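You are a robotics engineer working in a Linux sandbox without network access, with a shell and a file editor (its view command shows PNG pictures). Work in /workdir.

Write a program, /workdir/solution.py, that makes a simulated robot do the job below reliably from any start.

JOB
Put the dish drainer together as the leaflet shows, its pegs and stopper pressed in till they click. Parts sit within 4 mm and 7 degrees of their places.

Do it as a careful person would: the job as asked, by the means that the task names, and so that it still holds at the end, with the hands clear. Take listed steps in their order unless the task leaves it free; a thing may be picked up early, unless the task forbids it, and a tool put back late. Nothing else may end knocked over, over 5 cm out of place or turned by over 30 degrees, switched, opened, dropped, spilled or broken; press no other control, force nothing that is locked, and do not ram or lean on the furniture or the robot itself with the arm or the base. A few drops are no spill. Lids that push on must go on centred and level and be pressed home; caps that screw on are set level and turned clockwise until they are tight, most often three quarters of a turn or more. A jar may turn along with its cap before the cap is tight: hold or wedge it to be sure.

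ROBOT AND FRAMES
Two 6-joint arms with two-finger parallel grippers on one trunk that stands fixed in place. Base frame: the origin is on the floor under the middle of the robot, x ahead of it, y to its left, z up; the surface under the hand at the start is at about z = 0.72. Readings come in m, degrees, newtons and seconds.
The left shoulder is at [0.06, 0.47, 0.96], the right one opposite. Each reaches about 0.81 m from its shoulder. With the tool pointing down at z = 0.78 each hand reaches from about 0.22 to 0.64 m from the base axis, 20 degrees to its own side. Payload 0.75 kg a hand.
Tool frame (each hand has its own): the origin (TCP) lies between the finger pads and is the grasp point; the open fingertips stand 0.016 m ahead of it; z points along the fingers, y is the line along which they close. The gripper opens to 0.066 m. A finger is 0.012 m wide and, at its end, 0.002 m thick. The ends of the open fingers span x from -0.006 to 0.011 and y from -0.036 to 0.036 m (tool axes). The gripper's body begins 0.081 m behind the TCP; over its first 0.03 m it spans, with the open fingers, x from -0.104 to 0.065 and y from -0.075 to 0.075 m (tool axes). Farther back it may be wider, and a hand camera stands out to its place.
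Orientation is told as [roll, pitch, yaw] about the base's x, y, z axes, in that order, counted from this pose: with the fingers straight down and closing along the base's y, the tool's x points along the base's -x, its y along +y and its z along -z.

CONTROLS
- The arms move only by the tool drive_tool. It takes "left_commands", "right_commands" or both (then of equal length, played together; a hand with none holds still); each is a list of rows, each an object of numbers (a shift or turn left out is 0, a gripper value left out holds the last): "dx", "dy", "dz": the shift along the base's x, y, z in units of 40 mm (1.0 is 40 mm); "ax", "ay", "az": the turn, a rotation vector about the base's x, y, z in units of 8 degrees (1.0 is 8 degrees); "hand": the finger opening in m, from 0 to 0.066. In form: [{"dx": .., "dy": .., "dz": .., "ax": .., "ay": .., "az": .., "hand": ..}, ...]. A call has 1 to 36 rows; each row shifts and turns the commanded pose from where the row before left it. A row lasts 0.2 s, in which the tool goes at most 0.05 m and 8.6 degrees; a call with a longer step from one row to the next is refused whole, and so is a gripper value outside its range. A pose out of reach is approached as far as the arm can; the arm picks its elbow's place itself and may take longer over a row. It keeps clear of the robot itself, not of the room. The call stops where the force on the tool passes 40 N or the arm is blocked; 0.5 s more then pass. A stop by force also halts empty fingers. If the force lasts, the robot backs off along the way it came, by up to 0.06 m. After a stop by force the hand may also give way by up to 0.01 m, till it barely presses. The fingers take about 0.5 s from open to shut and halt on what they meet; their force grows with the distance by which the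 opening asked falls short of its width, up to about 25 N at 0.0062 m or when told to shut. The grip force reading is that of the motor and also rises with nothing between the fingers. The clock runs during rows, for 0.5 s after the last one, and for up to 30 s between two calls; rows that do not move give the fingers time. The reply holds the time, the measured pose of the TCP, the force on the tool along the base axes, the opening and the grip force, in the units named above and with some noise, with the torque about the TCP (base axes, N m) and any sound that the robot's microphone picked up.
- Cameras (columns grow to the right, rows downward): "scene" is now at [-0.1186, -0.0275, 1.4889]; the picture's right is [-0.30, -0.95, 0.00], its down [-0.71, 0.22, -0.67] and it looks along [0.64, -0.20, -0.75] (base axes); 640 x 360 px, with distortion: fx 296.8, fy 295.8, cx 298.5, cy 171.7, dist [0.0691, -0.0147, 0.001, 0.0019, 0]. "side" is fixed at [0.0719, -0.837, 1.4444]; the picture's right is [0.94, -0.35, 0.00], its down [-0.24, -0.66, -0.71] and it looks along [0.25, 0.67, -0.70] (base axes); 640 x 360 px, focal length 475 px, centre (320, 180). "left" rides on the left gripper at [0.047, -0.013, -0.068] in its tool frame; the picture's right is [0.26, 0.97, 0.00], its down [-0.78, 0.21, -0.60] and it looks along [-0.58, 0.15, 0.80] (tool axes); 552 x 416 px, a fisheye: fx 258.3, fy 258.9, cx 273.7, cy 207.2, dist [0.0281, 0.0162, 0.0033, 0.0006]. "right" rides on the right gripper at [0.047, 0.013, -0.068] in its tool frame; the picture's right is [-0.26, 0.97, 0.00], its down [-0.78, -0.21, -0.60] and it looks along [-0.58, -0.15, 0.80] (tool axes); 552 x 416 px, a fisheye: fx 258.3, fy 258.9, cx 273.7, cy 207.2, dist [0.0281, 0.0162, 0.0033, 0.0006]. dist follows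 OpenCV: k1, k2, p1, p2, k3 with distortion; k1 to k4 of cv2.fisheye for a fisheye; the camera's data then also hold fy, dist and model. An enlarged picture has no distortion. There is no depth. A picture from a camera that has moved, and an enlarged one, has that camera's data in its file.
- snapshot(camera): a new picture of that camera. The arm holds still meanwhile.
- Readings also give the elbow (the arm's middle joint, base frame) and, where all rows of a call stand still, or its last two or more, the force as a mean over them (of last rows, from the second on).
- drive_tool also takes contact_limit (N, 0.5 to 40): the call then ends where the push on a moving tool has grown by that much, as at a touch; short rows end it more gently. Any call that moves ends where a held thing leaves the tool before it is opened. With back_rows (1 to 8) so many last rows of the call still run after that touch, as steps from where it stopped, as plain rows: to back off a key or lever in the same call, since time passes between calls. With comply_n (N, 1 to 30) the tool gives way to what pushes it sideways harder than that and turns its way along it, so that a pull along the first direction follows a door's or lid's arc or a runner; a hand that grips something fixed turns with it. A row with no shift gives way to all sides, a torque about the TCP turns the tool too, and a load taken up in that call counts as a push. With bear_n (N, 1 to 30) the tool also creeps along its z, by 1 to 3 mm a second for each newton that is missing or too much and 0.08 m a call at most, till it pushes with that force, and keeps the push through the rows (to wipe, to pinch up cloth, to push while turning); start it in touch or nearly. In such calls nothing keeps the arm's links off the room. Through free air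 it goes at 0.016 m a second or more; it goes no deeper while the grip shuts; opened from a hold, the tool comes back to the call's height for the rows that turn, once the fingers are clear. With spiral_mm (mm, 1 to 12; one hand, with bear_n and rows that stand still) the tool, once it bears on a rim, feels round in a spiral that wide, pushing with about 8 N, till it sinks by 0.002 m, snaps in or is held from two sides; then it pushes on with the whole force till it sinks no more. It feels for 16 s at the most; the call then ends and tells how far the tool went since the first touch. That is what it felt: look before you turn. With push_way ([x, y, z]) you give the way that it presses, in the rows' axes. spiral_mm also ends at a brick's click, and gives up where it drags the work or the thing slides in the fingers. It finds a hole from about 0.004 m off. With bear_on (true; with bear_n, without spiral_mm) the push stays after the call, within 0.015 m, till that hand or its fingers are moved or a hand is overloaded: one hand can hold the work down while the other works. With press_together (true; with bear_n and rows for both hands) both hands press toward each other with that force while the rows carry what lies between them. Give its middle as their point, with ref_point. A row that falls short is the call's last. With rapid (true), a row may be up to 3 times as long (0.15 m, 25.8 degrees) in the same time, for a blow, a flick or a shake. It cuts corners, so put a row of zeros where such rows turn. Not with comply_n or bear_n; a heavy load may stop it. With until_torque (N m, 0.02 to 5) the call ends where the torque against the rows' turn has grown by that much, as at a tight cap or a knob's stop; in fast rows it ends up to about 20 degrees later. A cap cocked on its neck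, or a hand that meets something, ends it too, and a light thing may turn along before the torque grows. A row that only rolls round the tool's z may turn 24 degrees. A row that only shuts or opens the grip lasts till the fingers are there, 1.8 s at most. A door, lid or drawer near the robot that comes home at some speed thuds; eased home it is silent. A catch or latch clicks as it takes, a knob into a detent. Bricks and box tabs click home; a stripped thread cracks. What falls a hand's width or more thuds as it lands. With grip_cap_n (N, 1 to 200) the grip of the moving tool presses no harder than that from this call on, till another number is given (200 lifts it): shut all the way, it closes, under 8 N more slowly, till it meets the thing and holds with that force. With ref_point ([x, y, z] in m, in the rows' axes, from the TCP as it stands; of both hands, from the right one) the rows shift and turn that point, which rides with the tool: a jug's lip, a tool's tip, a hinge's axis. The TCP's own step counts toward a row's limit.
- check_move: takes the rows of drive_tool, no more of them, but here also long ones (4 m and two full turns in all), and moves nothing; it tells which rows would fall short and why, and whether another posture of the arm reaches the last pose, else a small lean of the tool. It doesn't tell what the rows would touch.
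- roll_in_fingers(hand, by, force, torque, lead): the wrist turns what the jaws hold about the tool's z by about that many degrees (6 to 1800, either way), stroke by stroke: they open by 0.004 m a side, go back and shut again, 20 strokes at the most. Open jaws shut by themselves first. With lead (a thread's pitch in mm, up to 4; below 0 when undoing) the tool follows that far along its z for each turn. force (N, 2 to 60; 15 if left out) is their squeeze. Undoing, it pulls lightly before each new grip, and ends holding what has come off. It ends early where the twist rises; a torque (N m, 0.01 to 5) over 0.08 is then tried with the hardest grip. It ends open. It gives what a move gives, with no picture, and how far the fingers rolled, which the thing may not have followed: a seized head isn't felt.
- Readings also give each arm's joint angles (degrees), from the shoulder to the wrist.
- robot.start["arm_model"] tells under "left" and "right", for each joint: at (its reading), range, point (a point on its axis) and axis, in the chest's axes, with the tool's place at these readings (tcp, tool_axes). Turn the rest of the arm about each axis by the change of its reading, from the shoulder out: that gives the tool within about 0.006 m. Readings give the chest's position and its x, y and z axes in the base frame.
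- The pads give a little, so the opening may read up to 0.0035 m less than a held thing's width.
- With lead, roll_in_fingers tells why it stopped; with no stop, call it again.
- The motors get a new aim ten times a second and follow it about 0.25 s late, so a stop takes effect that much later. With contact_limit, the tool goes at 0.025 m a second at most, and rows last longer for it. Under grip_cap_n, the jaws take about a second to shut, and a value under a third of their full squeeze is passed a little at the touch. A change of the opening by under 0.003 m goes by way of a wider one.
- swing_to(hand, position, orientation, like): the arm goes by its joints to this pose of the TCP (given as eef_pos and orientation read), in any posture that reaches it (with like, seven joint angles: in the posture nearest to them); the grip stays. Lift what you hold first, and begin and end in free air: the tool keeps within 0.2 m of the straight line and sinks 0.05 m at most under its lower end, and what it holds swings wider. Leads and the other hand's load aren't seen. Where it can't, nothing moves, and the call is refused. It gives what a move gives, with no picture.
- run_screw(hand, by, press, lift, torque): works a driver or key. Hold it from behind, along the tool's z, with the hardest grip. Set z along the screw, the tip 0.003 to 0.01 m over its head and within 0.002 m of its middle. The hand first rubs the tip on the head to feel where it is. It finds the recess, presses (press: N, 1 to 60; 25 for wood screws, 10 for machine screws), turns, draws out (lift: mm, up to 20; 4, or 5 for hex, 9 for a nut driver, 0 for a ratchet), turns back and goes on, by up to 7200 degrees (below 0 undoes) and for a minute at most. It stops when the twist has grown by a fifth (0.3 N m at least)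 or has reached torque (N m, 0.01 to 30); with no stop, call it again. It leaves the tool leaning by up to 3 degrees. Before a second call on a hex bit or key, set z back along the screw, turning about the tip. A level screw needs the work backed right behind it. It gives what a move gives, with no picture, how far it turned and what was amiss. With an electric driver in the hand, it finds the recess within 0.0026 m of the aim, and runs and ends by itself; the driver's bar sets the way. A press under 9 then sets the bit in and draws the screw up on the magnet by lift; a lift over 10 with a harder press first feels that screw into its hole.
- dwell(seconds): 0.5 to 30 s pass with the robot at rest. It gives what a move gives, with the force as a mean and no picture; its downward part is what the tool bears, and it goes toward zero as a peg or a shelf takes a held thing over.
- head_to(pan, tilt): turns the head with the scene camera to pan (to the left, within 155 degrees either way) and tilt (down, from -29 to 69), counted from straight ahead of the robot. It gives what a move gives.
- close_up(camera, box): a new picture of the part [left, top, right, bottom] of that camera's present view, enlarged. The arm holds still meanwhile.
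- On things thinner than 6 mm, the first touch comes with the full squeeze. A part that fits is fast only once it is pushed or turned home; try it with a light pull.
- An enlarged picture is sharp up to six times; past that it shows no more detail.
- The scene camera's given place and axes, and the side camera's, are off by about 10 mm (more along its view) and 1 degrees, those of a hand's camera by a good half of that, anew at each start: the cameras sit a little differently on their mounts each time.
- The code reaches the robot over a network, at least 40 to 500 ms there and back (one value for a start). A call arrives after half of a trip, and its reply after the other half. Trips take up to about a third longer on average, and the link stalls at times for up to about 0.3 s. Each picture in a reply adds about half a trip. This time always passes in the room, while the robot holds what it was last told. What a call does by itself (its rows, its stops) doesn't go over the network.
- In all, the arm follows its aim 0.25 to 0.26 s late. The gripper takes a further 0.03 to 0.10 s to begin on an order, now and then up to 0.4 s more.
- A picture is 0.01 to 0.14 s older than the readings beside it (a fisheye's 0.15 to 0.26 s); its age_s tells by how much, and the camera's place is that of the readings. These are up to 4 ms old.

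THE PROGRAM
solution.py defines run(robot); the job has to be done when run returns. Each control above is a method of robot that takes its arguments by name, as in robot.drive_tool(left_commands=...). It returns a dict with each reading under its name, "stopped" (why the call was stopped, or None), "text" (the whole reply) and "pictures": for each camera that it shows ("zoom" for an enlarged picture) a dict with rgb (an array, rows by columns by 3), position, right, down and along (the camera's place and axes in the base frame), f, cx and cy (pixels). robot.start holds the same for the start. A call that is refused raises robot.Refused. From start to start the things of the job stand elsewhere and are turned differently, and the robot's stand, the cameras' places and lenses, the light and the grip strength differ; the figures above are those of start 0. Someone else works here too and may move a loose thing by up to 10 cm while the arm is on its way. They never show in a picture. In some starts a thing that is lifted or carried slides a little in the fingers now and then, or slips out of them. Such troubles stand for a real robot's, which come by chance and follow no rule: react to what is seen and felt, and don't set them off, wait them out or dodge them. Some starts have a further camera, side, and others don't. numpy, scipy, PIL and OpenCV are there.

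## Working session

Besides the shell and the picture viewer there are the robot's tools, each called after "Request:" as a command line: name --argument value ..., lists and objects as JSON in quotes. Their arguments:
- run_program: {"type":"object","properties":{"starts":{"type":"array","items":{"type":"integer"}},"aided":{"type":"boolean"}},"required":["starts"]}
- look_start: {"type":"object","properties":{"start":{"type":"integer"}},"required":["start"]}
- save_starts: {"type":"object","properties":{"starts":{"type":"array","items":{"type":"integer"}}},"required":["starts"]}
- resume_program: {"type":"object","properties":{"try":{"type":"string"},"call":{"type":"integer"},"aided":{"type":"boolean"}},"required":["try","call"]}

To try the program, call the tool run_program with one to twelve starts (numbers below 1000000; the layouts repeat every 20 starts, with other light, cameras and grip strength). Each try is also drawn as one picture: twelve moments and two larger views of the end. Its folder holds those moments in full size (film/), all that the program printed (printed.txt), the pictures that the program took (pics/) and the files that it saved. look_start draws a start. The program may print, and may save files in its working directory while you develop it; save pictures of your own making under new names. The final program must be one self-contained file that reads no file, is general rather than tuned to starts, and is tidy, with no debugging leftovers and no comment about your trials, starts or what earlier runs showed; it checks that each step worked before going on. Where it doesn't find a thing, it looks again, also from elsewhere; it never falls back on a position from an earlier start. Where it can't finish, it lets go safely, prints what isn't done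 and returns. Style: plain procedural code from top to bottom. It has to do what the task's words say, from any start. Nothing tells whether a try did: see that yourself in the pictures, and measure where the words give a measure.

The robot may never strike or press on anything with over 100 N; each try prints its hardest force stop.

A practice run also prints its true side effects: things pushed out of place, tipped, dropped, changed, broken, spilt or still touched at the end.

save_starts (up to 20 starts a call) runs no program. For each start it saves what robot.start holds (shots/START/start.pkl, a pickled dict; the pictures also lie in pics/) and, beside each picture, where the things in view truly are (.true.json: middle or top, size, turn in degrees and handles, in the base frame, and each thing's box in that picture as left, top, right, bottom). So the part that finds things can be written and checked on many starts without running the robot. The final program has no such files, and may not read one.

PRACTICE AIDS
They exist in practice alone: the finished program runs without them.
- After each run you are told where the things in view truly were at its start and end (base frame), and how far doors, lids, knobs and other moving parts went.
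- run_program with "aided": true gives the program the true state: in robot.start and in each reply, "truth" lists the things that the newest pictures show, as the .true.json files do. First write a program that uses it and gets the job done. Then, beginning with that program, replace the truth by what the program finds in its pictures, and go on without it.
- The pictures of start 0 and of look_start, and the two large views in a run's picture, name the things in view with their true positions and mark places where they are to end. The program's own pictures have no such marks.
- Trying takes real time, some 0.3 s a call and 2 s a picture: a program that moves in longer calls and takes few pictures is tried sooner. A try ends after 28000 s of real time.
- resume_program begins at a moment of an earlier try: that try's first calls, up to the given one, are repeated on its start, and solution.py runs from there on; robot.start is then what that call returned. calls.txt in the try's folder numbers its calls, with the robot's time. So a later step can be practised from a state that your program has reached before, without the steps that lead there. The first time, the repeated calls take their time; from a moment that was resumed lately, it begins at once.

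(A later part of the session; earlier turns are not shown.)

```bash
cd /workdir && cat src/f_belief.py src/g_find.py
```

```text
# ---------------------------------------------------------------- what the program believes
# The poses of the robot, its cameras and the parts, and the errors of the arms' readings, are
# the unknowns of one Kalman filter that every picture corrects.

VALUES, SLOTS, PARTS, FIXTURES = {}, {}, {}, []
DRIFT = np.array([.25, .25, .3, .5, .5, .5]) * DEG


def pose_spread(shift, turn, lever=(0, 0, 0)):
    """The root of a pose's covariance, where it turns about a point at lever from its origin."""
    root = spread(np.broadcast_to(shift, 3) * MM, np.broadcast_to(turn, 3) * DEG)
    root[:3] += np.cross(lever, root[3:].T).T
    return root


def doubt(name, root):
    STATE['cov'][SLOTS[name], SLOTS[name]] += root @ root.T


def believe(name, value, root):
    """Sets an unknown afresh."""
    if name not in SLOTS:
        cov = STATE.get('cov', np.zeros((0, 0)))
        SLOTS[name] = slice(len(cov), len(cov) + len(root))
        STATE['cov'] = np.pad(cov, (0, len(root)))
    VALUES[name] = value
    STATE['cov'][SLOTS[name]] = STATE['cov'][:, SLOTS[name]] = 0
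    doubt(name, root)


def corrected(x):
    values = dict(VALUES)
    for name, slot in SLOTS.items():
        if x[slot].any():
            values[name] = nudged(values[name], x[slot]) if values[name].ndim == 2 else values[name] + x[slot]
    return values


def doubt_hand(hand):
    """Sets the beliefs about an arm and its camera to what is known of them at the start."""
    errors = np.array([1.2, 1, 1.2, 3, 2.5, 2.5, 0, .08, .15, 1.5, 1.5, 0]) * DEG
    believe(hand + ' camera', ARMS[hand]['mount'], pose_spread(5.5, .6))
    believe(hand + ' tool', np.eye(4), pose_spread(3, 1.2))
    believe(hand + ' joints', np.zeros(12), spread(errors))
    believe(hand + ' drift', np.zeros(6), spread(DRIFT))


def start_beliefs(start):
    take_readings(start)
    believe('robot', np.eye(4), pose_spread(0, 0))
    believe('tray', np.eye(4), pose_spread(0, 0))
    believe('scene camera', np.eye(4), pose_spread(12, 1.2))
    for hand in HANDS:
        mount = inv(chain(hand, ARMS[hand]['q'])[0]) @ camera_pose(start['pictures'][hand])
        ARMS[hand].update(mount=mount, offsets=np.zeros((6, 8)), looked=ARMS[hand]['q'], holds=None, grip=None,
                          unsure=False, failed=[], calibrated=False)
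        doubt_hand(hand)


def joint_errors(hand, q, values):
    joints = values[hand + ' joints']
    return joints[:6] + joints[6:] * loads(hand, q) + values[hand + ' drift']


def arm_poses(hand, q=None, values=VALUES):
    """Where the tool and the forearm truly are when the joints read q."""
    q = ARMS[hand]['q'] if q is None else q
    tool, forearm = chain(hand, q + joint_errors(hand, q, values))[:2]
    return values['robot'] @ tool @ values[hand + ' tool'], values['robot'] @ forearm


def tool_pose(hand, q=None):
    return arm_poses(hand, q)[0]


def joints_for(hand, T):
    """The readings at which the tool truly is at T; of many poses at once, less exactly."""
    true = solve_joints(hand, inv(VALUES['robot']) @ T @ inv(VALUES[hand + ' tool']))
    if true.ndim > 1:
        return true - joint_errors(hand, ARMS[hand]['q'], VALUES)
    return true - joint_errors(hand, true - joint_errors(hand, true, VALUES), VALUES)


def holder_of(name):
    return next((hand for hand in HANDS if ARMS[hand]['holds'] == name), None)


def place(name, values=VALUES):
    """A part's pose in the world. Its unknown is its pose in the hand that holds it, or on the tray once seated."""
    hand = holder_of(name)
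    if hand:
        return arm_poses(hand, values=values)[0] @ values[name]
    return values['tray'] @ values[name] if PARTS[name]['seat'] else values[name]


def ground_gap(points, far=.03):
    """How far the nearest of these points is from the table, the board and the tray's floor."""
    return min(clearance(GROUND, points, far).min(), clearance(TRAY_FLOOR, apply(inv(VALUES['tray']), points), far).min())


def hand_bodies(hand, tool, opening):
    bodies = {f'{hand} finger {side}': (FINGERS[side], tool @ pose(EY * side * opening / 2)) for side in (1, -1)}
    return {**bodies, hand + ' palm': (PALMS[hand], tool)}


def world(values=VALUES):
    """The pose of each camera, and the shape and pose of each body."""
    cameras = dict(scene=values['robot'] @ STATE['head'] @ values['scene camera'])
    bodies = dict(board=(BOARD, np.eye(4)), platform=(PLATFORM, values['robot']))
    bodies.update({f'fixture {i}': fixture for i, fixture in enumerate(FIXTURES)})
    bodies.update({name: (SHAPES[part['kind']], place(name, values)) for name, part in PARTS.items() if part['known']})
    for hand in HANDS:
        tool, forearm = arm_poses(hand, values=values)
        cameras[hand] = tool @ values[hand + ' camera']
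        bodies.update(hand_bodies(hand, tool, ARMS[hand]['opening']))
        bodies[hand + ' forearm'] = FOREARM, forearm
    return cameras, bodies


def let_time_pass():
    """The readings' errors change as the joints move, and no picture is quite exact."""
    for hand in HANDS:
        arm, slot = ARMS[hand], SLOTS[hand + ' drift']
        moved = abs(arm['q'] - arm['looked'])
        kept = np.exp(-(moved + .25 * moved.max()) / (20 * DEG))
        VALUES[hand + ' drift'] = VALUES[hand + ' drift'] * kept
        STATE['cov'][slot] *= kept[:, None]
        STATE['cov'][:, slot] *= kept
        doubt(hand + ' drift', spread(np.hypot(DRIFT * np.sqrt(1 - kept ** 2), .01 * DEG)))
        doubt(hand + ' camera', pose_spread(.03, .02))
        arm['looked'] = arm['q']
    doubt('scene camera', pose_spread(.03, .003))


def note_creep(hand, pic):
    """A camera's place tells whether its arm has crept since the last reading, once their steady offset is learnt."""
    arm = ARMS[hand]
    read, told = chain(hand, arm['q'])[0], camera_pose(pic) @ inv(arm['mount'])
    frames = np.c_[np.eye(3), read[:3, :3]]
    arm['offsets'] += frames.T @ np.c_[frames, difference(told, read).reshape(2, 3).T]
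    steady = frames @ np.linalg.solve(arm['offsets'][:, :6] + .04 * np.eye(6), arm['offsets'][:, 6:])
    arm['q'] = solve_joints(hand, nudged(told, -steady.T.ravel()))


def take_picture(camera, points=None):
    """A picture of a camera, enlarged round the given points of the world."""
    full = STATE['robot'].start['pictures'][camera]
    size = np.array(full['rgb'].shape[1::-1])
    low, high = np.zeros(2), size
    if points is not None:
        uv = np.clip(project(full, apply(inv(world()[0][camera]), points)), 0, size)
        half = np.clip(np.ptp(uv, axis=0) / 2 + 5, size / 12, size / 2)
        middle = np.clip((uv.min(0) + uv.max(0)) / 2, half, size - half)
        low, high = middle - half, middle + half
    if camera != 'scene' and ((high - low) / size).max() > .7:
        pic = STATE['robot'].snapshot(camera=camera)['pictures'][camera]
    else:
        frame = [int(v) for v in (*low, *high)]
        pic = STATE['robot'].close_up(camera=camera, box=frame)['pictures']['zoom']
    if camera != 'scene':
        note_creep(camera, pic)
    return dict(pic, camera=camera)


def setting(pics, names):
    """The scene as a function of the unknowns, and the root of that share of their covariance which shows in it."""
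    def scene(x):
        cameras, bodies = world(corrected(x))
        return ([cameras[pic['camera']] for pic in pics],
                [bodies[name] for name in names] + [body for name, body in bodies.items() if name not in names])

    def poses(x):
        cameras, bodies = scene(x)
        return [inv(camera) @ T for camera in cameras for _, T in bodies[:len(names)]]

    cov = STATE['cov']
    now = poses(np.zeros(len(cov)))
    H = np.zeros((6 * len(now), len(cov)))
    hands = {pic['camera'] for pic in pics} | {holder_of(name) for name in names}
    for name, slot in SLOTS.items():
        if name in ('robot', 'tray', *names) or name.split()[0] in hands:
            for i in range(slot.start, slot.stop):
                moved = poses(1e-5 * (np.arange(len(cov)) == i))
                H[:, i] = np.concatenate([difference(a, b) for a, b in zip(moved, now)]) / 1e-5
    H *= np.tile([1, 1, 1, .1, .1, .1], len(now))[:, None]
    variances, axes = np.linalg.eigh(H @ cov @ H.T)
    keep = variances > (.02 * MM) ** 2
    return scene, cov @ H.T @ axes[:, keep] / np.sqrt(variances[keep])


def allowance(names):
    """The tray is white on white, and fewer of its edges show as the parts cast shadows on it."""
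    return np.array([.2 if name == 'tray' and any(part['seat'] for part in PARTS.values()) else 0 for name in names])


def match(pics, names):
    """Fits the named bodies to the pictures: close by, by a search and, unless that goes well, one after the other."""
    scene, root = setting(pics, names)
    wanted = list(range(len(names)))

    def one_by_one():
        x, narrowed = np.zeros(len(root)), root
        for k in wanted:
            for i, pic in enumerate(pics):
                def single(dx):
                    cameras, bodies = scene(x + dx)
                    return cameras[i:i + 1], bodies
                step = fit([pic], single, narrowed, [k])
                if step['share'][0] > .5 and step['good'][0] > 25:
                    x, narrowed = x + step['x'], step['root']
        return x

    def goes_well(result):
        return all(t['good'].mean() > .62 - allowance(names)[t['thing']] * 1.6 or len(t['good']) < 40
                   for t in result['terms']) and result['odd'] < 4 and (result['share'] + allowance(names)).min() > .55

    best = max((fit(pics, scene, root, wanted, rough) for rough in (False, True)), key=worth)
    if not goes_well(best) and len(pics) * len(names) > 1:
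        best = max(best, fit(pics, scene, root, wanted, False, one_by_one()), key=worth)
    return dict(slid_along(pics, scene, root, wanted, best), before=root)


def accept(result):
    VALUES.update(corrected(result['x']))
    cov = STATE['cov'] - result['before'] @ result['before'].T + result['root'] @ result['root'].T
    STATE['cov'] = (cov + cov.T) / 2


def absorb(pics, names):
    """Corrects the beliefs by the pictures, unless a body in plain view isn't where it should be.

    Gives for each name whether the body was 'seen', 'hidden' or 'amiss'."""
    let_time_pass()
    verdict = dict.fromkeys(names, 'hidden')
    while names:
        result = match(pics, names)
        merit = (result['share'] + allowance(names)) * np.minimum(1, result['good'] / 20)
        worst = merit.argmin()
        if merit[worst] >= .5:
            accept(result)
            return {**verdict, **dict.fromkeys(names, 'seen')}
        if result['seen'][worst] > (120 if names[worst] == 'tray' else 45):
            return {**verdict, names[worst]: 'amiss'}
        names = [name for name in names if name != names[worst]]
    return verdict


# ---------------------------------------------------------------- finding the parts

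KIT = dict(peg=3, divider=1, cup=1, hoop=6, rail=2, stopper=1)
ROUND = 'stopper', 'peg'
TEAL_PARTS = 'stopper', 'peg', 'cup'
REFUTED = {kind: [] for kind in KIT}
COARSENESS = dict(cup=8, rail=8, divider=4, peg=4, hoop=4, stopper=2)

# The tilts (about its x and y, in degrees) at which each kind of part can rest; the first is upright.
RESTS = dict(cup=[(0, 0), (90, 0), (0, 90), (180, 0)], rail=[(0, 0), (0, 90)], divider=[(0, 0), (0, 90)],
             peg=[(0, 0), (90, 0)], hoop=[(0, 0), (90, 0)], stopper=[(0, 0), (47, 0), (113, 0)])
# And those at which it may lean on something else.
LEANS = dict(cup=[], rail=[(0, 45)], divider=[(0, 25), (0, 45), (0, 65)], peg=[(25, 0), (50, 0), (72, 0)],
             hoop=[(22, 0), (45, 0), (68, 0)], stopper=[(80, 0)])


def kind_of(name):
    return PARTS[name]['kind']


def corners(name, margin=0.0):
    """The corners of a box round a part."""
    body = SHAPES[kind_of(name)]
    return apply(place(name), box(body['middle'], np.ptp(body['points'], axis=0) + 2 * margin))


def part_spread(kind, T, shift, turn, point=None):
    """Doubt about a part's pose T, which turns about a point of the part.

    A round part's spin doesn't matter, and the tray stays flat on the board."""
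    shifts = np.broadcast_to(shift, 3) * [1, 1, kind != 'tray']
    turns = np.broadcast_to(turn, 3) * ([0, 0, .3] if kind == 'tray' else [1, 1, kind not in ROUND])
    return np.kron(np.eye(2), T[:3, :3]) @ pose_spread(shifts, turns, SHAPES[kind]['middle'] if point is None else point)


def doubt_part(name, shift, turn):
    """A part may have moved; if it is held, it turns about the finger pads."""
    pads = apply(inv(VALUES[name]), EZ * 8 * MM) if holder_of(name) else None
    doubt(name, part_spread(kind_of(name), VALUES[name], shift, turn, pads))


def resting_poses(kind, tilt, step):
    """A part at rest over the origin, turned by steps that move its ends about so far."""
    body, R = SHAPES[kind], rot(np.multiply([*tilt, 0], DEG))
    points, middle = body['points'] @ R.T, R @ body['middle']
    span = 2 * np.pi if any(tilt) else 0 if kind in ROUND else np.pi
    n = int(span * np.linalg.norm((points - middle)[:, :2], axis=1).max() / step) + 1
    return [turned(EZ * span * k / n) @ pose(-np.r_[middle[:2], points[:, 2].min()], R) for k in range(n)]


def with_holder(kind, T, body=None):
    """A part's body, and the holder without which it could not stand up."""
    return [(body or SHAPES[kind], T)] + ([(HOLDERS[kind], T)] if kind in HOLDERS and T[2, 2] > .95 else [])


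def shows_teal(pic, camera, spot):
    uv = project(pic, apply(inv(camera), box(spot + [0, 0, .06], (.14, .14, .12))))
    (left, top), (right, bottom) = (np.clip(v, 0, 1e4).astype(int) for v in (uv.min(0), uv.max(0)))
    return (hues(smoothed(pic)[top:bottom:2, left:right:2])[1] > .12).sum() > 10


def likely_poses(pic, kind, body, poses, spots, shrink):
    """The best shifts of these poses in a square round each spot, by their match of edges, best first."""
    camera, found = world()[0][pic['camera']], []
    n = 160 // shrink + 1
    steps = np.stack(np.meshgrid(*[np.linspace(-.07, .07, n)] * 2), -1).reshape(-1, 2)
    motions = view_motions(lambda x: ([camera], [(None, pose([*x, 0]))]), 2, [0])
    for spot in spots:
        if kind in TEAL_PARTS and not shows_teal(pic, camera, spot):
            continue
        for T in poses:
            terms = edge_terms([pic], [camera], with_holder(kind, shifted(T, spot), body), motions, 50)
            if terms and len(terms[0]['uv']) >= 25:
                score = (map_scores(terms[0], steps, shrink) / len(terms[0]['uv'])).reshape(n, n)
                score -= .7 * cv2.blur(score, (n // 3, n // 3))
                peaks = np.flatnonzero(score == cv2.dilate(score, np.ones((5, 5))))
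                found += [(score.flat[k], T, spot + [*steps[k], 0]) for k in peaks[np.argsort(-score.flat[peaks])[:4]]]
    return (shifted(T, d) for _, T, d in sorted(found, key=lambda row: -row[0]))


def over_tray(points):
    return (abs(apply(inv(VALUES['tray']), points)[:, :2]) < [.11, .16]).all(1).any()


def inner_points(kind):
    cloud, middle = thinned(SHAPES[kind]['cloud'], 150), SHAPES[kind]['middle']
    return cloud if kind == 'hoop' else cloud * .8 + middle * .2


def overlaps(kind, T, bodies, share=.15):
    cloud = apply(T, inner_points(kind))
    return any((clearance(body, apply(inv(U), cloud)) < 0).mean() > share for body, U in bodies if body is not BOARD)


def lowered(kind, T, eye):
    """The pose moved along the line of sight till the part rests on the ground or, if fallen, on what lies there."""
    body = SHAPES[kind]
    middle = apply(T, body['middle'])
    poses = [shifted(T, (middle - eye) * height / (middle - eye)[2]) for height in np.arange(TABLE, .04, MM)]
    low = next((k for k, U in enumerate(poses) if ground_gap(apply(U, body['cloud'])) > -.7 * MM), 0)
    near = [(other, U) for other, U in world()[1].values()
            if T[2, 2] < .95 and np.linalg.norm(apply(U, other['middle']) - middle) < other['radius'] + body['radius']]
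    return next((U for U in poses[low::3] if not overlaps(kind, U, near, .05)), poses[low])


def count_near(kind, T, poses):
    """How many of these poses look nearly the same as T."""
    body = SHAPES[kind]
    points = box(body['middle'], (0, 0, .06) if kind in ROUND else .06)
    both = apply(T, points), apply(T @ turned(EZ * np.pi), points)
    return sum(min(np.linalg.norm(p - apply(U, points), axis=1).max() for p in both) < 12 * MM for U in poses)


def hues_at(pic, uv):
    return hues(cv2.remap(smoothed(pic), uv[None].astype(np.float32), None, cv2.INTER_LINEAR)[0])


def colour_share(pic, camera, kind, T, others):
    """The share of a part's visible surface that has the colour of its kind."""
    points = apply(T, surface([box((0, 0, 116 * MM), 7 * MM)], 2 * MM) if kind == 'peg' else inner_points(kind))
    points = points[in_picture(pic, project(pic, apply(inv(camera), points)))]
    for other, U in others:
        points = points[~blocked(other, apply(inv(U), camera[:3, 3]), apply(inv(U), points), .98, 0)]
    if len(points) < 15:
        return 0
    total, teal, yellow = hues_at(pic, project(pic, apply(inv(camera), points)))
    yellow, even = yellow - STATE['white'], abs(total / np.median(total) - 1) < .15
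    return np.mean(dict(hoop=1, divider=even & (teal < .08) & (yellow < .22), rail=yellow > .07).get(kind, teal > .08))


def contrast_share(camera, kind, T, term):
    """How well what shows in and round an outline tells this kind of part from others."""
    marked = is_mark(term['rows'])
    inside, outside = (hues_at(term['pic'], term['uv'] + d * term['normal']) for d in (2, -3))
    if kind == 'hoop':
        level = abs(term['rows'][:, 3:6] @ T[2, :3]) < .6
        apart = inside[0] < .9 * outside[0] if over_tray(T[None, :3, 3]) else inside[2] < outside[2] - .025
        facing = abs(unit(T[:3, 3] - camera[:3, 3]) @ T[:3, 1])
        return apart[level].sum() / max(level.sum(), 1) * min(1, facing / .3)
    if kind == 'divider' and T[2, 2] > .95:
        feet = [apply(inv(camera) @ T, np.linspace([x, -20, 8], [x, 20, 8], 9) * MM) for x in (-10, 10)]
        darkest = np.min([hues_at(term['pic'], project(term['pic'], foot))[0] for foot in feet], 0)
        return term['good'].mean() * (1 + (darkest < .7 * np.median(inside[0])).mean()) / 2
    if kind == 'rail':
        return term['good'][marked].mean() if marked.sum() > 12 else .5
    fitting = (outside[1][term['kind'] == TEAL] < .08 if kind in ('cup', 'stopper') else term['good'][term['kind'] != TEAL])
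    return (fitting.sum() / max(len(fitting), 1)) ** (.5 if kind == 'peg' and T[2, 2] < .95 else 1)


def tried_pose(pic, kind, T):
    """How well a part fits the picture near this pose, and its fitted pose; no merit at all where it can't be."""
    cameras, bodies = world()
    camera, own, others = cameras[pic['camera']], with_holder(kind, T), list(bodies.values())
    below = apply(T, SHAPES[kind]['middle']) * [1, 1, 0] + [0, 0, 2 * TABLE]
    if (len(own) > 1 and (over_tray(apply(T, own[1][0]['points'])) or T[2, 3] < TABLE / 2)
            or clearance(GROUND, below[None])[0] > 0 or colour_share(pic, camera, kind, T, own[1:] + others) < .45
            or overlaps(kind, T, others) or len(visible_samples(pic, camera, own + others, 0, 100)) < 35):
        return 0, T
    root = part_spread(kind, T, 4, (1, 1, 4) if len(own) > 1 else 7 if T[2, 2] > .95 else 10)
    root[2] *= .1 if len(own) > 1 else .5
    result = fit([pic], lambda x: ([camera], with_holder(kind, nudged(T, x), DETAILED.get(kind)) + others), root, [0])
    if not result['terms']:
        return 0, T
    T = nudged(T, result['x'])
    if overlaps(kind, T, others) or count_near(kind, T, [U for body, U in others if body is SHAPES[kind]]):
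        return 0, T
    colours = colour_share(pic, camera, kind, T, with_holder(kind, T)[1:] + others)
    edges = result['share'][0] * min(1, result['good'][0] / 40)
    return np.sqrt(edges * colours * contrast_share(camera, kind, T, result['terms'][0])) + .01, T


def missing(*kinds):
    return [name for name, part in PARTS.items() if part['kind'] in kinds and not part['known']]


def loose_parts(*kinds):
    return [name for name, part in PARTS.items()
            if part['kind'] in kinds and part['known'] and not part['seat'] and not holder_of(name)]


def forget(name):
    PARTS[name].update(known=False, seat=None)
    STATE['surveyed'] = False


def refute(name):
    """Forgets a part that has turned out not to be as it was believed."""
    REFUTED[kind_of(name)].append(place(name))
    forget(name)


def note_part(name, T, pic):
    """From one side only, a loose part's distance is less sure than its direction."""
    kind = kind_of(name)
    upright = len(with_holder(kind, T)) > 1
    depth = 3 if upright else 12 if kind in HOLDERS else 7
    ray = np.r_[unit(T[:3, 3] - world()[0][pic['camera']][:3, 3]), 0, 0, 0] * depth * MM
    shift = 2 if pic['camera'] == 'scene' else 5
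    believe(name, T, np.c_[part_spread(kind, T, shift, 1.2 if upright else 3.5), ray])
    PARTS[name].update(known=True, seat=None)
    if upright and not count_near(kind, T, [U for body, U in FIXTURES if body is HOLDERS[kind]]):
        FIXTURES.append((HOLDERS[kind], pose(T[:3, 3] * [1, 1, 0], turn_between(T[:3, 2], EZ) @ T[:3, :3])))


def note_if_likely(pic, kind, T, least):
    """Notes a part near this pose if it ranks high enough.

    A pose ranks lower where a closer look has refuted it, and far from where the part was last seen."""
    merit, T = tried_pose(pic, kind, T)
    away = min((np.linalg.norm((VALUES[name] - T)[:2, 3]) for name in missing(kind) if name in VALUES), default=0)
    rank = merit - .12 * count_near(kind, T, REFUTED[kind]) - .25 * max(0, away - .12)
    if merit > max(.48, .63 - .05 * STATE['searches']) and rank > least:
        note_part(missing(kind)[0], T, pic)
    return rank, T


def search_for(pic, kind, tilts, spots):
    """Looks round these spots for missing parts of one kind. Notes clear matches, and gives the others."""
    shrink, eye, doubtful, tried = COARSENESS[kind], world()[0][pic['camera']][:3, 3], [], []
    for body, tilt in product(SOUGHT[kind], tilts):
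        enough = len(doubtful) + 12 + 2 * len(missing(kind))
        poses = resting_poses(kind, tilt, 1.5 * shrink * MM) if missing(kind) else []
        for T in islice(likely_poses(pic, kind, body, poses, spots, shrink), 400):
            if not missing(kind) or len(doubtful) >= enough:
                break
            T = lowered(kind, T, eye)
            if not any(np.linalg.norm(difference(T, U) * [1, 1, 1, .05, .05, .05]) < 8 * MM for U in tried):
                rank, U = note_if_likely(pic, kind, T, .95 if kind == 'stopper' else .86)
                if rank > 0:
                    tried += [T, U]
                    doubtful.append((rank, kind, U))
    return doubtful


def find_parts(pic, spots, fallen):
    """Tall parts first, as they may hide low ones. Doubtful matches are tried again once the clear ones are known."""
    def tilts(kind):
        return RESTS[kind] + LEANS[kind] * bool(STATE['searches']) if fallen or kind == 'stopper' else RESTS[kind][:1]

    for kinds in ('peg', 'divider', 'cup', 'hoop'), ('rail',), ('stopper',):
        doubtful = [row for kind in kinds for row in search_for(pic, kind, tilts(kind), spots)]
        for least in (.8, .72, .45):
            for rank, kind, T in sorted(doubtful, key=lambda row: -row[0]):
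                if missing(kind) and rank > .4:
                    note_if_likely(pic, kind, T, least)


def table_spots():
    """The middles of squares that cover what the arms can reach of the table."""
    spots = apply(VALUES['robot'], [[x, y, 0] for x in np.arange(.2, .8, .14) for y in np.arange(-.56, .6, .14)])
    return spots * [1, 1, 0]


def survey_picture():
    """A sharp picture of the whole table, put together from enlarged ones of the head camera."""
    view = STATE['robot'].start['pictures']['scene']
    places = [(int(view['cx']) - 262 + 125 * i, int(view['cy']) - 118 + 78 * j) for j in range(3) for i in range(4)]
    tiles = [STATE['robot'].close_up(camera='scene', box=[left, top, left + 149, top + 84]) for left, top in places]
    return dict(mosaic([tile['pictures']['zoom'] for tile in tiles]), camera='scene')


def find_leaflet(pic):
    """The leaflet leans behind the board, where the hands must keep clear of it."""
    camera, root = world()[0]['scene'], pose_spread((6, 15, 1), (.3, .3, 2.5))
    poses = [pose([.155, y, TABLE], rot(EY * 28 * DEG)) for y in np.linspace(-.15, .15, 11)]
    results = [(fit([pic], lambda x: ([camera], [(LEAFLET, nudged(T, x))]), root, [0]), T) for T in poses]
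    result, T = max(results, key=lambda row: row[0]['good'][0])
    FIXTURES.append((LEAFLET, nudged(T, result['x'])))


def find_tray(pic):
    """Looks for the tray. The first time, this lays the world's frame where it stands."""
    if not STATE['framed']:
        STATE['head'] = camera_pose(pic)
        VALUES['robot'] = pose([0, 0, -.72 + TABLE])
    spots = table_spots()
    spots = spots[(abs(apply(inv(VALUES['robot']), spots)[:, :2] - [.5, 0]) < .2).all(1)]
    poses = likely_poses(pic, 'tray', None, [turned(EZ * a * DEG) for a in range(-28, 29, 4)], spots, 8)
    camera = world()[0]['scene']
    root = part_spread('tray', np.eye(4), 8, 7) if STATE['framed'] else pose_spread(8, 2)
    results = [(fit([pic], lambda x: ([camera], [(SHAPES['tray'], nudged(T, x))]), root, [0]), T)
               for T in islice(poses, 6)]
    result, T = max(results, key=lambda row: row[0]['share'][0])
    T = nudged(T, result['x'])
    T = pose(T[:3, 3], turn_between(T[:3, 2], EZ) @ T[:3, :3])
    if STATE['framed']:
        believe('tray', T, part_spread('tray', T, 3, 4))
    else:
        believe('robot', inv(T) @ VALUES['robot'], pose_spread((10, 10, 2), (.15, .15, 1.5)))
        floor = project(pic, apply(inv(world()[0]['scene']), box((-.028, 0, FLOOR), (.04, .2, 0))))
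        STATE['white'] = np.median(hues_at(pic, floor)[2])
    PARTS['tray']['known'] = True
    if absorb([pic], ['tray'])['tray'] != 'seen':
        PARTS['tray']['known'] = False
        raise Trouble('the tray is not to be seen')
    STATE['framed'] = True
```

```bash
cd /workdir && cat src/h_plan.py src/i_choose.py
```

```text
# ---------------------------------------------------------------- ways to hold the parts

def grips(point, across, approach, depth, width, gap, cost, skew=(0, 0, 0), bear=0):
    """The two grips, with the hand either way round, whose pads meet point at depth along the tool's z.

    Where room is short the hand comes askew by some degrees; the pads then turn the part square.
    To take a thin part that lies flat, the fingertips bear on the ground by some mm."""
    rows, point = [], np.array(point) * MM
    for y in (unit(across), -unit(across)):
        square = np.c_[np.cross(y, approach), y, approach]
        taking, holding = (pose(point - R @ [1 * MM, 0, depth * MM], R)
                           for R in (rot(np.multiply(skew, DEG)) @ square, square))
        rows.append(dict(taking=taking, holding=holding, point=point, across=y, width=width * MM, bear=bear * MM,
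                         opening=min((width + 2 * gap) * MM, WIDE), cost=cost + np.square(skew).sum() / 50))
    return rows


def leaning(axis, tilt):
    return rot(np.multiply(axis, tilt * DEG)) @ -EZ


def round_grips(places, tilts, roll=0, bear=0):
    return [grip for height, width, depth, cost in places for tilt in tilts
            for grip in grips((0, 0, height), EY, leaning(EY, tilt), depth, width, 7,
                              cost + (min(tilt, 90) / 45) ** 2, EX * roll, bear)]


def finger_room(kind, grip):
    """How far the open fingers keep from a part on their way to a grip."""
    bodies = [body for d in (0, 12, 30) for body in hand_bodies('left', backed(grip['taking'], d * MM), grip['opening']).values()]
    return min(clearance(body, apply(inv(T), SHAPES[kind]['cloud'])).min() for body, T in bodies)


def all_grips(kind):
    rows = []
    if kind == 'stopper':
        for roll in (0, 8, -8):
            rows += round_grips([(19, 14.8, 9, 0), (24, 15, 12, 1)], range(0, 43, 6), roll)
            rows += round_grips([(21, 15, 11, .5), (22, 15, 13, 1)], range(48, 97, 8), roll)
        for roll in (16, -16):
            rows += round_grips([(23, 15, 12.5, 1)], range(0, 97, 8), roll)
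        rows += round_grips([(8, 30.5, 12, 0)], range(80, 181, 10))
    if kind == 'peg':
        rows = round_grips([(112, 13.9, 4, 0)], (0, 15, 30, 40, 50, 60, 75, 90))
        rows += round_grips([(z, 11.6, 4, .6) for z in (92, 72)], (40, 50, 60, 75, 90))
        rows += round_grips([(z, 11.6, 13, .8) for z in (50, 25)], (60, 90, 120))
        rows += round_grips([(z, 11.6, 11, 1.5) for z in (90, 72, 50)], (45, 60, 75, 90, 105), bear=3)
    if kind == 'rail':
        for y in range(0, 91, 15):
            for tilt in range(-60, 61, 10):
                cost = (y / 45) ** 2 + (tilt / 40) ** 2
                for roll in (0, 10, -10, 18, -18):
                    rows += grips((0, y, 12.5 + abs(tilt) / 14), EX, leaning(EX, tilt), 16, 24, 8, cost, EY * roll)
                rows += grips((abs(tilt) / 14, y, 12), EZ, rot(EZ * tilt * DEG) @ -EX, 16, 24, 8, cost + 1)
    if kind == 'hoop':
        for roll in range(0, 61, 10):
            for pitch in range(-60, 61, 10):
                approach = rot(EX * roll * DEG) @ leaning(EY, pitch)
                for x in (-12, 0, 12):
                    rows += grips((x, 0, 95), np.cross(approach, EX), approach, 7, 5, 8,
                                  (roll / 35) ** 2 + (pitch / 35) ** 2 + (x / 20) ** 2)
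        for x, z, across in (50, 20, EX), (-50, 20, EX), (50, 55, EX), (-50, 55, EX), (0, 95, EZ):
            for tilt in (0, 15, -15):
                rows += grips((x, 0, z), across, rot(across * tilt * DEG) @ EY, 13.8 + abs(tilt) / 15, 5, 6,
                              6 + abs(tilt) / 5, bear=3)
    if kind == 'cup':
        for tilt in range(-60, 61, 10):
            cost = (tilt / 40) ** 2
            for x in (0, 15, 30):
                rows += grips((x, 0, 76), EY, leaning(EY, tilt), 16, 56, 5, cost + (x / 30) ** 2)
            for along, (yaw, roll) in product((-1, 0, 1), ((0, 0), (15, 0), (-15, 0), (0, 15), (0, 28))):
                z, gap = 80 + abs(tilt) / 10, 7 + abs(yaw + roll) / 4
                rows += grips((25 * along, 26.5, z), EY, leaning(EY, tilt), 16, 3, gap, cost + 1.5, (-roll, 0, yaw))
                rows += grips((48.5, 13 * along, z + 1), EX, leaning(EX, tilt), 16, 3, gap, cost + 2.5, (0, roll, yaw))
        rows = [g for g in rows if finger_room(kind, g) > 2.5 * MM]
    if kind == 'divider':
        for tilt in range(-70, 71, 10):
            for y in (0, 12):
                rows += grips((0, y, 98 + abs(tilt) / 20), EX, leaning(EX, tilt), 16, 2.7, 8,
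                              (tilt / 40) ** 2 + (y / 25) ** 2)
            rows += grips((0, 0, 88), EY, leaning(EY, tilt), 14, 49, 7, (tilt / 40) ** 2 + 2.5)
        for z in (20, 40, 60):
            rows += grips((0, 0, z), EY, EX, 14.8, 49, 7, 6, bear=3)
    return [g for g in rows if clearance(PALMS['left'], apply(inv(g['holding']), SHAPES[kind]['cloud'])).min() > 4 * MM]


GRIPS = {kind: all_grips(kind) for kind in SHAPES if kind != 'tray'}
BACK = 45 * MM


def alike(kind, T):
    """The poses in which a part looks the same as at T."""
    n = 24 if kind in ROUND else 2
    return np.array([T @ turned(EZ * 2 * np.pi * k / n) for k in range(n)])


# ---------------------------------------------------------------- keeping clear of things

def cloud_of(bodies):
    return np.vstack([apply(T, body['cloud']) for body, T in bodies])


def obstacles(*left_out):
    """Points on all bodies but the large flat ones and those whose names begin with the given words."""
    bodies = world()[1]
    return cloud_of(b for name, b in bodies.items() if not f'{name} '.startswith(tuple(f'{w} ' for w in ('board', *left_out))))


def gap_between(bodies, cloud, far=.03):
    """The least distance from these bodies to a cloud of points, the table and the board."""
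    gap = far
    for body, T in bodies:
        near = cloud[((cloud - apply(T, body['middle'])) ** 2).sum(1) < (body['radius'] + far) ** 2]
        if len(near):
            gap = min(gap, clearance(body, apply(inv(T), near), far).min())
    corners = np.vstack([apply(T, body['points'][::len(body['points']) // 40 + 1]) for body, T in bodies])
    return min(gap, ground_gap(corners, far))


def hand_gap(hand, tool, opening, cloud):
    """How much room a hand has at a pose; its body needs more than its fingers."""
    *fingers, palm = hand_bodies(hand, tool, opening).values()
    gap = gap_between([palm], cloud) - 4 * MM
    return gap if gap < 0 else min(gap, gap_between(fingers, cloud))


def platform_gap(hand, tool):
    """The robot won't let a hand, where its readings put it, come right up to its platform."""
    read = chain(hand, joints_for(hand, tool))[0]
    return clearance(PALMS[hand], apply(inv(read), PLATFORM['cloud'])).min() - 12 * MM if read[0, 3] < .4 else np.inf


def strain(hand, tools):
    """A cost that grows near the joints' limits and near poses that have failed, and is endless beyond the limits."""
    q = joints_for(hand, tools)
    room = np.minimum(q - LOWEST, HIGHEST - q) / (np.array([20, 15, 22, 50, 20, 25]) * DEG)
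    cost = (2 * np.clip(1 - room, 0, 1) ** 2 + 3 * np.clip(1 - 4 * room, 0, 1) ** 2).sum(-1) + .03 * q[..., 5] ** 2
    for failed in ARMS[hand]['failed']:
        cost += 2 * np.exp(-(((q - failed) / (np.array([3, 3, 5, 20, 15, 20]) * DEG)) ** 2).sum(-1))
    return np.where(room.min(-1) < 0, np.inf, cost)


def station(hand, stage, held, poses, rise, cloud, margin=0.0):
    """A place where the hand is 'taking' or 'holding' a part: the cost of each grip in each of its poses there."""
    tools = np.asarray(poses)[None] @ np.array([g[stage] for g in held])[:, None]
    cost = strain(hand, tools) + .3 * (strain(hand, raised(tools, rise)) + strain(hand, backed(tools, BACK)))
    lowest = (tools[..., 2, :3] @ PALMS[hand]['points'].T).min(-1) + tools[..., 2, 3]
    cost += np.where(lowest < TABLE + 5 * MM, np.inf, np.clip(1 - lowest / .025, 0, 2) ** 2)
    return dict(hand=hand, grips=held, poses=poses, tools=tools, cost=cost, rise=rise, cloud=cloud, margin=margin, checked={})


def crowding(stop, g, k):
    """A cost that grows as the hand has less room at a station, and on its way in and out."""
    grip = stop['grips'][g]
    if (g, k) not in stop['checked']:
        tool, wide = backed(stop['tools'][g, k], grip['bear']), grip['opening']
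        gap = min(platform_gap(stop['hand'], T) for T in (tool, backed(tool, BACK)))
        for T, opening in ((tool, wide), (tool, grip['width']), (backed(tool, BACK / 2), wide), (backed(tool, BACK), wide),
                           (raised(tool, stop['rise']), wide)):
            if gap > .5 * MM:
                gap = min(gap, hand_gap(stop['hand'], T, opening, stop['cloud']) - stop['margin'])
        stop['checked'][g, k] = max(0, 6 * MM / gap - 1) * .7 if gap > .5 * MM else np.inf
    return stop['checked'][g, k]


def best_pose(stop, g):
    """The cost and the index of the best pose for one grip at a station."""
    best = np.inf, 0
    for k in np.argsort(stop['cost'][g]):
        if stop['cost'][g, k] >= best[0]:
            break
        best = min(best, (stop['cost'][g, k] + crowding(stop, g, k), k))
    return best


def best_grips(stations, most=1, limit=30.0):
    """The cheapest grips that work at all these stations, as (cost, index)."""
    own = np.array([g['cost'] for g in stations[0]['grips']])
    bound = own + sum(s['cost'].min(1) for s in stations)
    found = []
    for g in np.argsort(bound):
        if bound[g] >= (found[most - 1][0] if len(found) >= most else limit):
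            break
        cost = own[g]
        for s in stations:
            cost += best_pose(s, g)[0] if cost < limit else 0
        if cost < limit:
            found = sorted(found + [(cost, g)])
    return found[:most]


def moving_bodies(hand, q, opening):
    tool, forearm = arm_poses(hand, q)
    bodies = [*hand_bodies(hand, tool, opening).values(), (FOREARM, forearm)]
    name = ARMS[hand]['holds']
    return bodies + ([(SHAPES[PARTS[name]['kind']], tool @ VALUES[name])] if name else [])


def find_path(hand, goal, opening):
    """Joint angles by way of which the arm gets to goal without touching anything."""
    start, cloud = ARMS[hand]['q'], obstacles(hand, ARMS[hand]['holds'])
    ends = [(tool_pose(hand, q)[:3, 3], gap_between(moving_bodies(hand, q, opening), cloud)) for q in (start, goal)]

    def is_free(a, b, room=1.0):
        n = int(abs((b - a) * [3, 3, 2, 1, 1.3, .7]).max() / (4 * DEG)) + 2
        for t in RNG.permutation(n) + 1:
            bodies = moving_bodies(hand, a + (b - a) * t / n, opening)
            leeway = [gap - 1.5 * MM + .12 * room ** 2 * np.linalg.norm(bodies[2][1][:3, 3] - p) for p, gap in ends]
            need = min(22 * MM * room, *leeway)
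            if gap_between(bodies, cloud) < need:
                return False
        return True

    def lifted(q, height):
        """Straight up, or else by the shoulder and the elbow."""
        straight = joints_for(hand, raised(tool_pose(hand, q), height))
        fits = ((straight > LOWEST) & (straight < HIGHEST)).all() and abs(straight - q).max() < 1
        return straight if fits else q + height * np.array([0, -2.6, 1.2, 0, .6, 0])

    routes = [[]] + [[lifted((start + goal) / 2, h)] for h in (.04, .08)]
    routes += [[lifted(start, a), lifted(goal, b)] for a, b in
               sorted(((a, b) for a in (0, .04, .08, .13, .19) for b in (0, .04, .08, .13, .19)), key=sum)[1:]]
    for vias in routes:
        points = [start, *(np.clip(q, LOWEST, HIGHEST) for q in vias), goal]
        if all(is_free(a, b) for a, b in zip(points, points[1:])):
            return points

    # Else ways grow at random from both ends, mostly upward, till two of them can be joined.
    ways = [[start]], [[goal]]
    for k in range(1200):
        own, room = ways[k % 2], max(.55, 1 - k / 600)
        way = own[int(len(own) * RNG.uniform() ** 2)]
        q = np.clip(way[-1] + RNG.normal([0, -10, 6, 0, 0, 0], 15) * RNG.uniform(.2, 1.5) * DEG, LOWEST, HIGHEST)
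        if is_free(way[-1], q, room):
            own.append(way + [q])
            other = min(ways[1 - k % 2], key=lambda w: abs(w[-1] - q).max() + RNG.uniform(0, .5))
            if is_free(q, other[-1], room):
                return (own[-1] + other[::-1])[::-1 if k % 2 else 1]
    raise Trouble(f'no free way for the {hand} arm')


def travel(hand, goal, opening=None):
    """Takes the tool to a pose, round whatever is in the way, and sets its command afresh there."""
    arm = ARMS[hand]
    points = find_path(hand, joints_for(hand, goal), min(opening or WIDE, arm['opening']))
    pace = .8 if arm['holds'] else 1.2
    legs = [joint_line(hand, a, b, pace) for a, b in zip(points, points[1:]) if abs(a - b).max() > 1e-4]
    follow(hand, np.vstack(legs or points), opening)
    with suppress(STATE['robot'].Refused):
        swing(hand, points[-1])


def straight_line(hand, start, goal, step):
    d = difference(goal, start)
    n = int(max(np.linalg.norm(d[:3]), np.linalg.norm(d[3:]) * .12) / step) + 1
    path = np.array([joints_for(hand, nudged(start, d * (k + 1) / n)) for k in range(n)])
    if (path[:, 2] < KINK + 3 * DEG).any() or abs(np.diff(np.vstack([joints_for(hand, start), path]), axis=0)).max() > .4:
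        raise Trouble(f'the {hand} arm cannot reach there')
    return path


def glide(hand, goal, step=8 * MM):
    """Takes the tool to a pose in a straight line."""
    follow(hand, straight_line(hand, tool_pose(hand), goal, step))


def rest_pose(hand):
    return VALUES['robot'] @ pose([.33, .6 * SIDE[hand], 1.05], DOWN)


def park(hand):
    if np.linalg.norm(difference(tool_pose(hand), rest_pose(hand))[:3]) > .04:
        travel(hand, rest_pose(hand), None if ARMS[hand]['holds'] else WIDE)


def busy_space(hand, tools):
    """Points on an arm at the poses that it is about to take."""
    return cloud_of(body for T in tools for body in moving_bodies(hand, joints_for(hand, T), WIDE))


def make_way(hand, tools):
    """Parks the other arm if it is near these poses of this one."""
    other = OTHER[hand]
    bodies, cloud = moving_bodies(other, ARMS[other]['q'], WIDE), busy_space(hand, tools)
    if min(clearance(body, apply(inv(T), cloud), .08).min() for body, T in bodies) < .07:
        park(other)


def watch(hand, points, tool):
    """Puts this hand's camera where it sees the points from the side, while the other hand works at tool."""
    other, middle = OTHER[hand], points.mean(0)
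    busy, cloud = busy_space(other, [tool, raised(tool, .05), tool_pose(other)]), obstacles(*HANDS, ARMS[other]['holds'])
    screens = [b for name, b in world()[1].items() if name.split()[0] not in HANDS and name != ARMS[other]['holds']]
    screens += moving_bodies(other, joints_for(other, tool), ARMS[other]['opening'])[:4]
    head = world()[0]['scene'][:3, 3]
    tools = [tool_pose(hand)]
    for heading in np.arange(0, 360, 15) * DEG:
        for slope in np.array([30, 42, 55]) * DEG:
            for roll in np.arange(4) * 90 * DEG:
                R = about(2, heading) @ about(1, np.pi / 2 + slope) @ about(2, roll)
                tools += [pose(middle - R[:, 2] * d, R) @ inv(VALUES[hand + ' camera']) for d in (.27, .34, .42)]
    tools = np.array(tools)
    cameras = tools @ VALUES[hand + ' camera']
    sight = middle - cameras[:, :3, 3]
    cost = (strain(hand, tools) + 4 * (unit(sight) @ unit(middle - head)) ** 2 + 4 * np.linalg.norm(sight, axis=1)
            + 30 * (1 - (unit(sight) * cameras[:, :3, 2]).sum(1)) ** 1.5 + 1.0 * (np.arange(len(tools)) > 0))
    best = np.inf, None
    for k in np.argsort(cost):
        if cost[k] >= best[0]:
            break
        bodies = moving_bodies(hand, joints_for(hand, tools[k]), WIDE)
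        if gap_between(bodies, cloud) < .028 or min(clearance(b, apply(inv(T), busy), .08).min() for b, T in bodies) < .07:
            continue
        hidden = sum(blocked(b, apply(inv(T), cameras[k, :3, 3]), apply(inv(T), points), .98, MM)
                     for b, T in screens + bodies[:2])
        best = min(best, (cost[k] + 5 * (hidden > 0).mean(), k))
    if best[1] is None:
        park(hand)
    elif best[1]:
        travel(hand, tools[best[1]], WIDE)
    return best[1] is not None


# ---------------------------------------------------------------- what goes where, and by which hand

# The seats in the leaflet's order, each as a kind of part and a number.
SEATS = ([('stopper', 0), ('rail', 0), ('rail', 1)] + [('hoop', i) for i in range(6)]
         + [('peg', 1), ('peg', 2), ('peg', 0), ('cup', 0), ('divider', 0)])

# How far each kind of part goes down from its first touch, and the points of it that have to find their way in.
DEPTHS = dict(stopper=7 * MM, rail=8.5 * MM, hoop=24 * MM, peg=20 * MM, cup=14 * MM, divider=92 * MM)
FEET = dict(stopper=[[0, 0, 0]], rail=[[0, .11, 0], [0, -.11, 0]], hoop=[[.05, 0, 0], [-.05, 0, 0]], peg=[[0, 0, 0]],
            cup=[[.05, 0, 0], [-.05, 0, 0]], divider=[[0, .024, 0], [0, -.024, 0]])
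HOVER = 15 * MM
RELAY_COST = 5.0


def part_in(seat):
    return next((name for name, part in PARTS.items() if part['seat'] == seat), None)


def nearest_alike(kind, goal, T):
    """That pose of a part at its goal which is turned most nearly as T is."""
    if kind in ROUND:
        return pose(goal[:3, 3], turn_between(T[:3, 2], goal[:3, 2]) @ T[:3, :3])
    return max(alike(kind, goal), key=lambda U: U[:3, 0] @ T[:3, 0])


def bearers(seat):
    """The parts in which this seat is."""
    return [part_in(s) for s in dict(hoop=[('rail', 0), ('rail', 1)], divider=[('cup', 0)]).get(seat[0], [])]


def seat_pose(seat):
    kind, i = seat
    below = [nearest_alike(kind_of(name), place(name), np.eye(4)) for name in bearers(seat)]
    if kind == 'hoop':
        near, far = (apply(T, [0, HOLES[i], DEPTHS[kind]]) for T in below)
        return pose((near + far) / 2 - EZ * DEPTHS[kind], turn_between(EX, (far - near) * [1, 1, 0]))
    if kind == 'divider':
        return below[0] @ pose(EZ * 3 * MM)
    spots = dict(stopper=[DRAIN], rail=CHANNELS, peg=SOCKETS, cup=[RECESS])[kind]
    return VALUES['tray'] @ pose([*spots[i], 6.3 * MM if kind == 'stopper' else FLOOR])


def neighbours(name):
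    """The two nearest parts that stand close to this one."""
    cloud = apply(place(name), SHAPES[kind_of(name)]['cloud'])
    gaps = [(clearance(SHAPES[kind_of(n)], apply(inv(place(n)), cloud), .1).min(), n)
            for n, part in PARTS.items() if n not in (name, 'tray') and part['known']]
    return [n for gap, n in sorted(gaps)[:2] if gap < .08]


def lift_height(name):
    """How far a part must rise to be free of what it stands on or in."""
    body, cloud = SHAPES[kind_of(name)], obstacles(*HANDS, name)
    heights = np.array([25, 32, 45, 60, 80, 105]) * MM
    return next((h for h in heights if gap_between([(body, raised(place(name), h))], cloud) > 7 * MM), heights[1])


def source_station(hand, name, *left_out):
    kind = kind_of(name)
    cloud = obstacles(*HANDS, name, *left_out)
    return station(hand, 'taking', GRIPS[kind], alike(kind, place(name)), lift_height(name), cloud)


def seat_station(hand, held, name, seat):
    """A hand that leans out of its arm's plane is soft, and presses badly."""
    poses, rise = alike(seat[0], seat_pose(seat)), DEPTHS[seat[0]] + HOVER
    stop = station(hand, 'holding', held, poses, rise, obstacles(*HANDS, name))
    stop['cost'] += 4 * np.sin(joints_for(hand, stop['tools'])[..., 3:5]).prod(-1) ** 2
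    return stop


def meeting_poses(kind):
    """Poses of a part, turned every way, in the air between the arms."""
    middles, turns = RNG.uniform([.3, -.06, .94], [.42, .06, 1], (600, 3)), Rotation.from_quat(RNG.normal(size=(600, 4)))
    return np.array([VALUES['robot'] @ pose(p, R) @ pose(-SHAPES[kind]['middle']) for p, R in zip(middles, turns.as_matrix())])


def spare_poses(kind, tilts, cloud):
    """Poses in which a part can rest at one of these tilts on a free piece of the board, or of the table beside it."""
    body, poses = SHAPES[kind], []
    rests = [resting_poses(kind, tilt, .3 * body['radius']) for tilt in tilts]
    for k, spot in enumerate(RNG.uniform([-.2, -.5, 0], [.05, .5, 0], (1000, 3))):
        rest = rests[k % len(rests)]
        T = shifted(rest[RNG.integers(len(rest))], spot)
        points, near = apply(T, body['cloud']), cloud[np.linalg.norm(cloud - spot, axis=1) < body['radius'] + .06]
        beyond = clearance(BOARD, points * [1, 1, 0])
        if ((beyond.max() < 1e-6 or beyond.min() > .025) and not over_tray(points)
                and clearance(body, apply(inv(T), near)).min(initial=1) > .02):
            poses.extend(alike(kind, raised(T, MM + TABLE * (beyond.min() > .025))))
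    return np.array(poses)


def spare_station(hand, held, name):
    """Free places for a part, best well away from where it is: lying if it cannot stand without its holder, else upright."""
    kind, cloud = kind_of(name), obstacles(*HANDS, name)
    poses = thinned(spare_poses(kind, RESTS[kind], cloud), 100000 // len(held))
    stop = station(hand, 'holding', held, poses, 25 * MM, cloud)
    stop['cost'] += 10 * ((poses[:, 2, 2] > .95) == (kind in HOLDERS))
    stop['cost'] += 3 * (np.linalg.norm((poses - place(name))[:, :2, 3], axis=1) < .15)
    return stop


def best_relay(giver, firsts, name, seat, tilt):
    """The cheapest way from one of these (cost, grip) to a grip that suits the seat.

    The part is put down at this tilt, or with none goes from hand to hand. Failing such a grip, any new one is a step on."""
    kind, cloud, in_air = seat[0], obstacles(*HANDS, name), tilt is None
    poses = meeting_poses(kind) if in_air else spare_poses(kind, [tilt], cloud)
    rise, margin = (0, 8 * MM) if in_air else (25 * MM, 0)
    giving = station(giver, 'holding', [grip for _, grip in firsts], poses, rise, cloud, 2 * margin)
    takers = [OTHER[giver]] if in_air else HANDS
    laid_down = kind in HOLDERS and not in_air
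    goals = [(hand, 6 * laid_down, [seat_station(hand, GRIPS[kind], name, seat)]) for hand in takers]
    goals += [(hand, 30 if in_air else 38, []) for hand in takers]
    costs = giving['cost'] + [[cost] for cost, _ in firsts]
    order = np.argsort(costs + RNG.uniform(0, 3, costs.shape)).T[:1500 // len(firsts)]
    free = ((i, k) for row in order for i, k in enumerate(row) if costs[i, k] < 25 and crowding(giving, i, k) < 9)
    best = dict(cost=np.inf)
    for i, k in islice(free, 150):
        cost, first, tool = RELAY_COST + costs[i, k] + crowding(giving, i, k), firsts[i][1], giving['tools'][i, k]
        hands = [body for d in (0, BACK) for body in hand_bodies(giver, backed(tool, d), first['opening']).values()]
        for hand, toll, goal in goals:
            if cost + toll >= best['cost']:
                continue
            taking = station(hand, 'taking', GRIPS[kind], alike(kind, poses[k]), rise,
                             np.vstack([cloud, cloud_of(hands)]) if in_air else cloud, margin)
            if in_air:
                apart = np.linalg.norm(taking['tools'][..., :3, 3] - tool[:3, 3], axis=-1)
                taking['cost'][(taking['tools'][..., :3, 2] @ tool[:3, 2] > .4) | (apart < 25 * MM)] = np.inf
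            for onward, g in best_grips([taking, *goal], 1, min(30, best['cost'] - cost - toll)):
                best = dict(cost=cost + toll + onward, first=first, pose=poses[k], in_air=in_air,
                            grip=GRIPS[kind][g], spin=spin_of(taking, g))
    return best


def spin_of(stop, g):
    """The turn of a part, into a pose that looks the same, for which a grip is best at a station."""
    return inv(stop['poses'][0]) @ stop['poses'][best_pose(stop, g)[1]]


def choose_relay(giver, firsts, name, seat):
    """Slim parts go from hand to hand and the others are put down, unless that doesn't serve."""
    rests, best = RESTS[seat[0]], dict(cost=np.inf)
    for tilt in [None, *rests[1:]] if seat[0] in HOLDERS else [*rests[:2], None, *rests[2:]]:
        if best['cost'] > 22:
            best = min(best, best_relay(giver, firsts, name, seat, tilt), key=lambda relay: relay['cost'])
    return best


def choose_hindrance(names):
    """The hand, part, grip and turn with which to take away a loose part that keeps the hands from one of these."""
    for name, hand, taker in product(names, HANDS, HANDS):
        for other in neighbours(name):
            if not PARTS[other]['seat'] and best_grips([source_station(hand, name, other)]):
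                source = source_station(taker, other)
                for _, g in best_grips([source, spare_station(taker, source['grips'], other)]):
                    return taker, other, source['grips'][g], spin_of(source, g)
    for name in names:
        refute(name)
    raise Trouble('no hand can take the next part')


def choose_pickup(seat):
    """The hand, part, grip and turn of the part with which to begin filling a seat; one that lies on the tray goes first."""
    kind, best = seat[0], (np.inf,)
    names = [name for name in loose_parts(kind) if over_tray(apply(place(name), inner_points(kind)))] or loose_parts(kind)
    sources = [(name, source_station(hand, name)) for name in names for hand in HANDS]
    for name, source in sources:
        for cost, g in best_grips([source, seat_station(source['hand'], GRIPS[kind], name, seat)], 1, min(best[0], 30)):
            best = cost, name, source, g
    starts = [(best_grips([source], 40)[::2], name, source) for name, source in sources] if best[0] > RELAY_COST + 3 else []
    for n, (found, name, source) in enumerate(sorted((row for row in starts if row[0]), key=lambda row: row[0][0])):
        if n == 0 or best[0] > (12 if n < 3 else 25):
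            relay = choose_relay(source['hand'], [(c, GRIPS[kind][g]) for c, g in found], name, seat)
            if relay['cost'] < best[0]:
                best = relay['cost'], name, source, next(g for _, g in found if GRIPS[kind][g] is relay['first'])
    if len(best) == 1:
        return choose_hindrance(names)
    _, name, source, g = best
    return source['hand'], name, GRIPS[kind][g], spin_of(source, g)
```

```bash
cd /workdir && sleep 100; tail -n 5 o1.txt o2.txt; awk 'length > 120 {print FILENAME": "FNR": "length}' src/[a-k]_*.py; python -m pyflakes --version
```

```text
==> o1.txt <==
4 True 225 calls 256 pics 790 s; cpu 68 {'HANDOVER': 2} 

==> o2.txt <==
17 True 212 calls 241 pics 716 s; cpu 27 {} 
src/d_vision.py: 71: 122
src/d_vision.py: 103: 121
src/d_vision.py: 154: 123
src/d_vision.py: 158: 125
src/d_vision.py: 223: 126
src/e_arm.py: 123: 121
src/f_belief.py: 100: 122
src/g_find.py: 35: 121
src/g_find.py: 148: 124
src/h_plan.py: 32: 130
src/h_plan.py: 108: 127
src/h_plan.py: 151: 126
src/h_plan.py: 160: 123
src/h_plan.py: 259: 122
src/h_plan.py: 294: 121
src/h_plan.py: 314: 123
src/i_choose.py: 76: 121
src/i_choose.py: 77: 127
src/i_choose.py: 96: 125
src/i_choose.py: 108: 125
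src/i_choose.py: 166: 125
src/i_choose.py: 168: 122
src/i_choose.py: 173: 124
src/j_act.py: 38: 123
python3.13: No module named pyflakes
```

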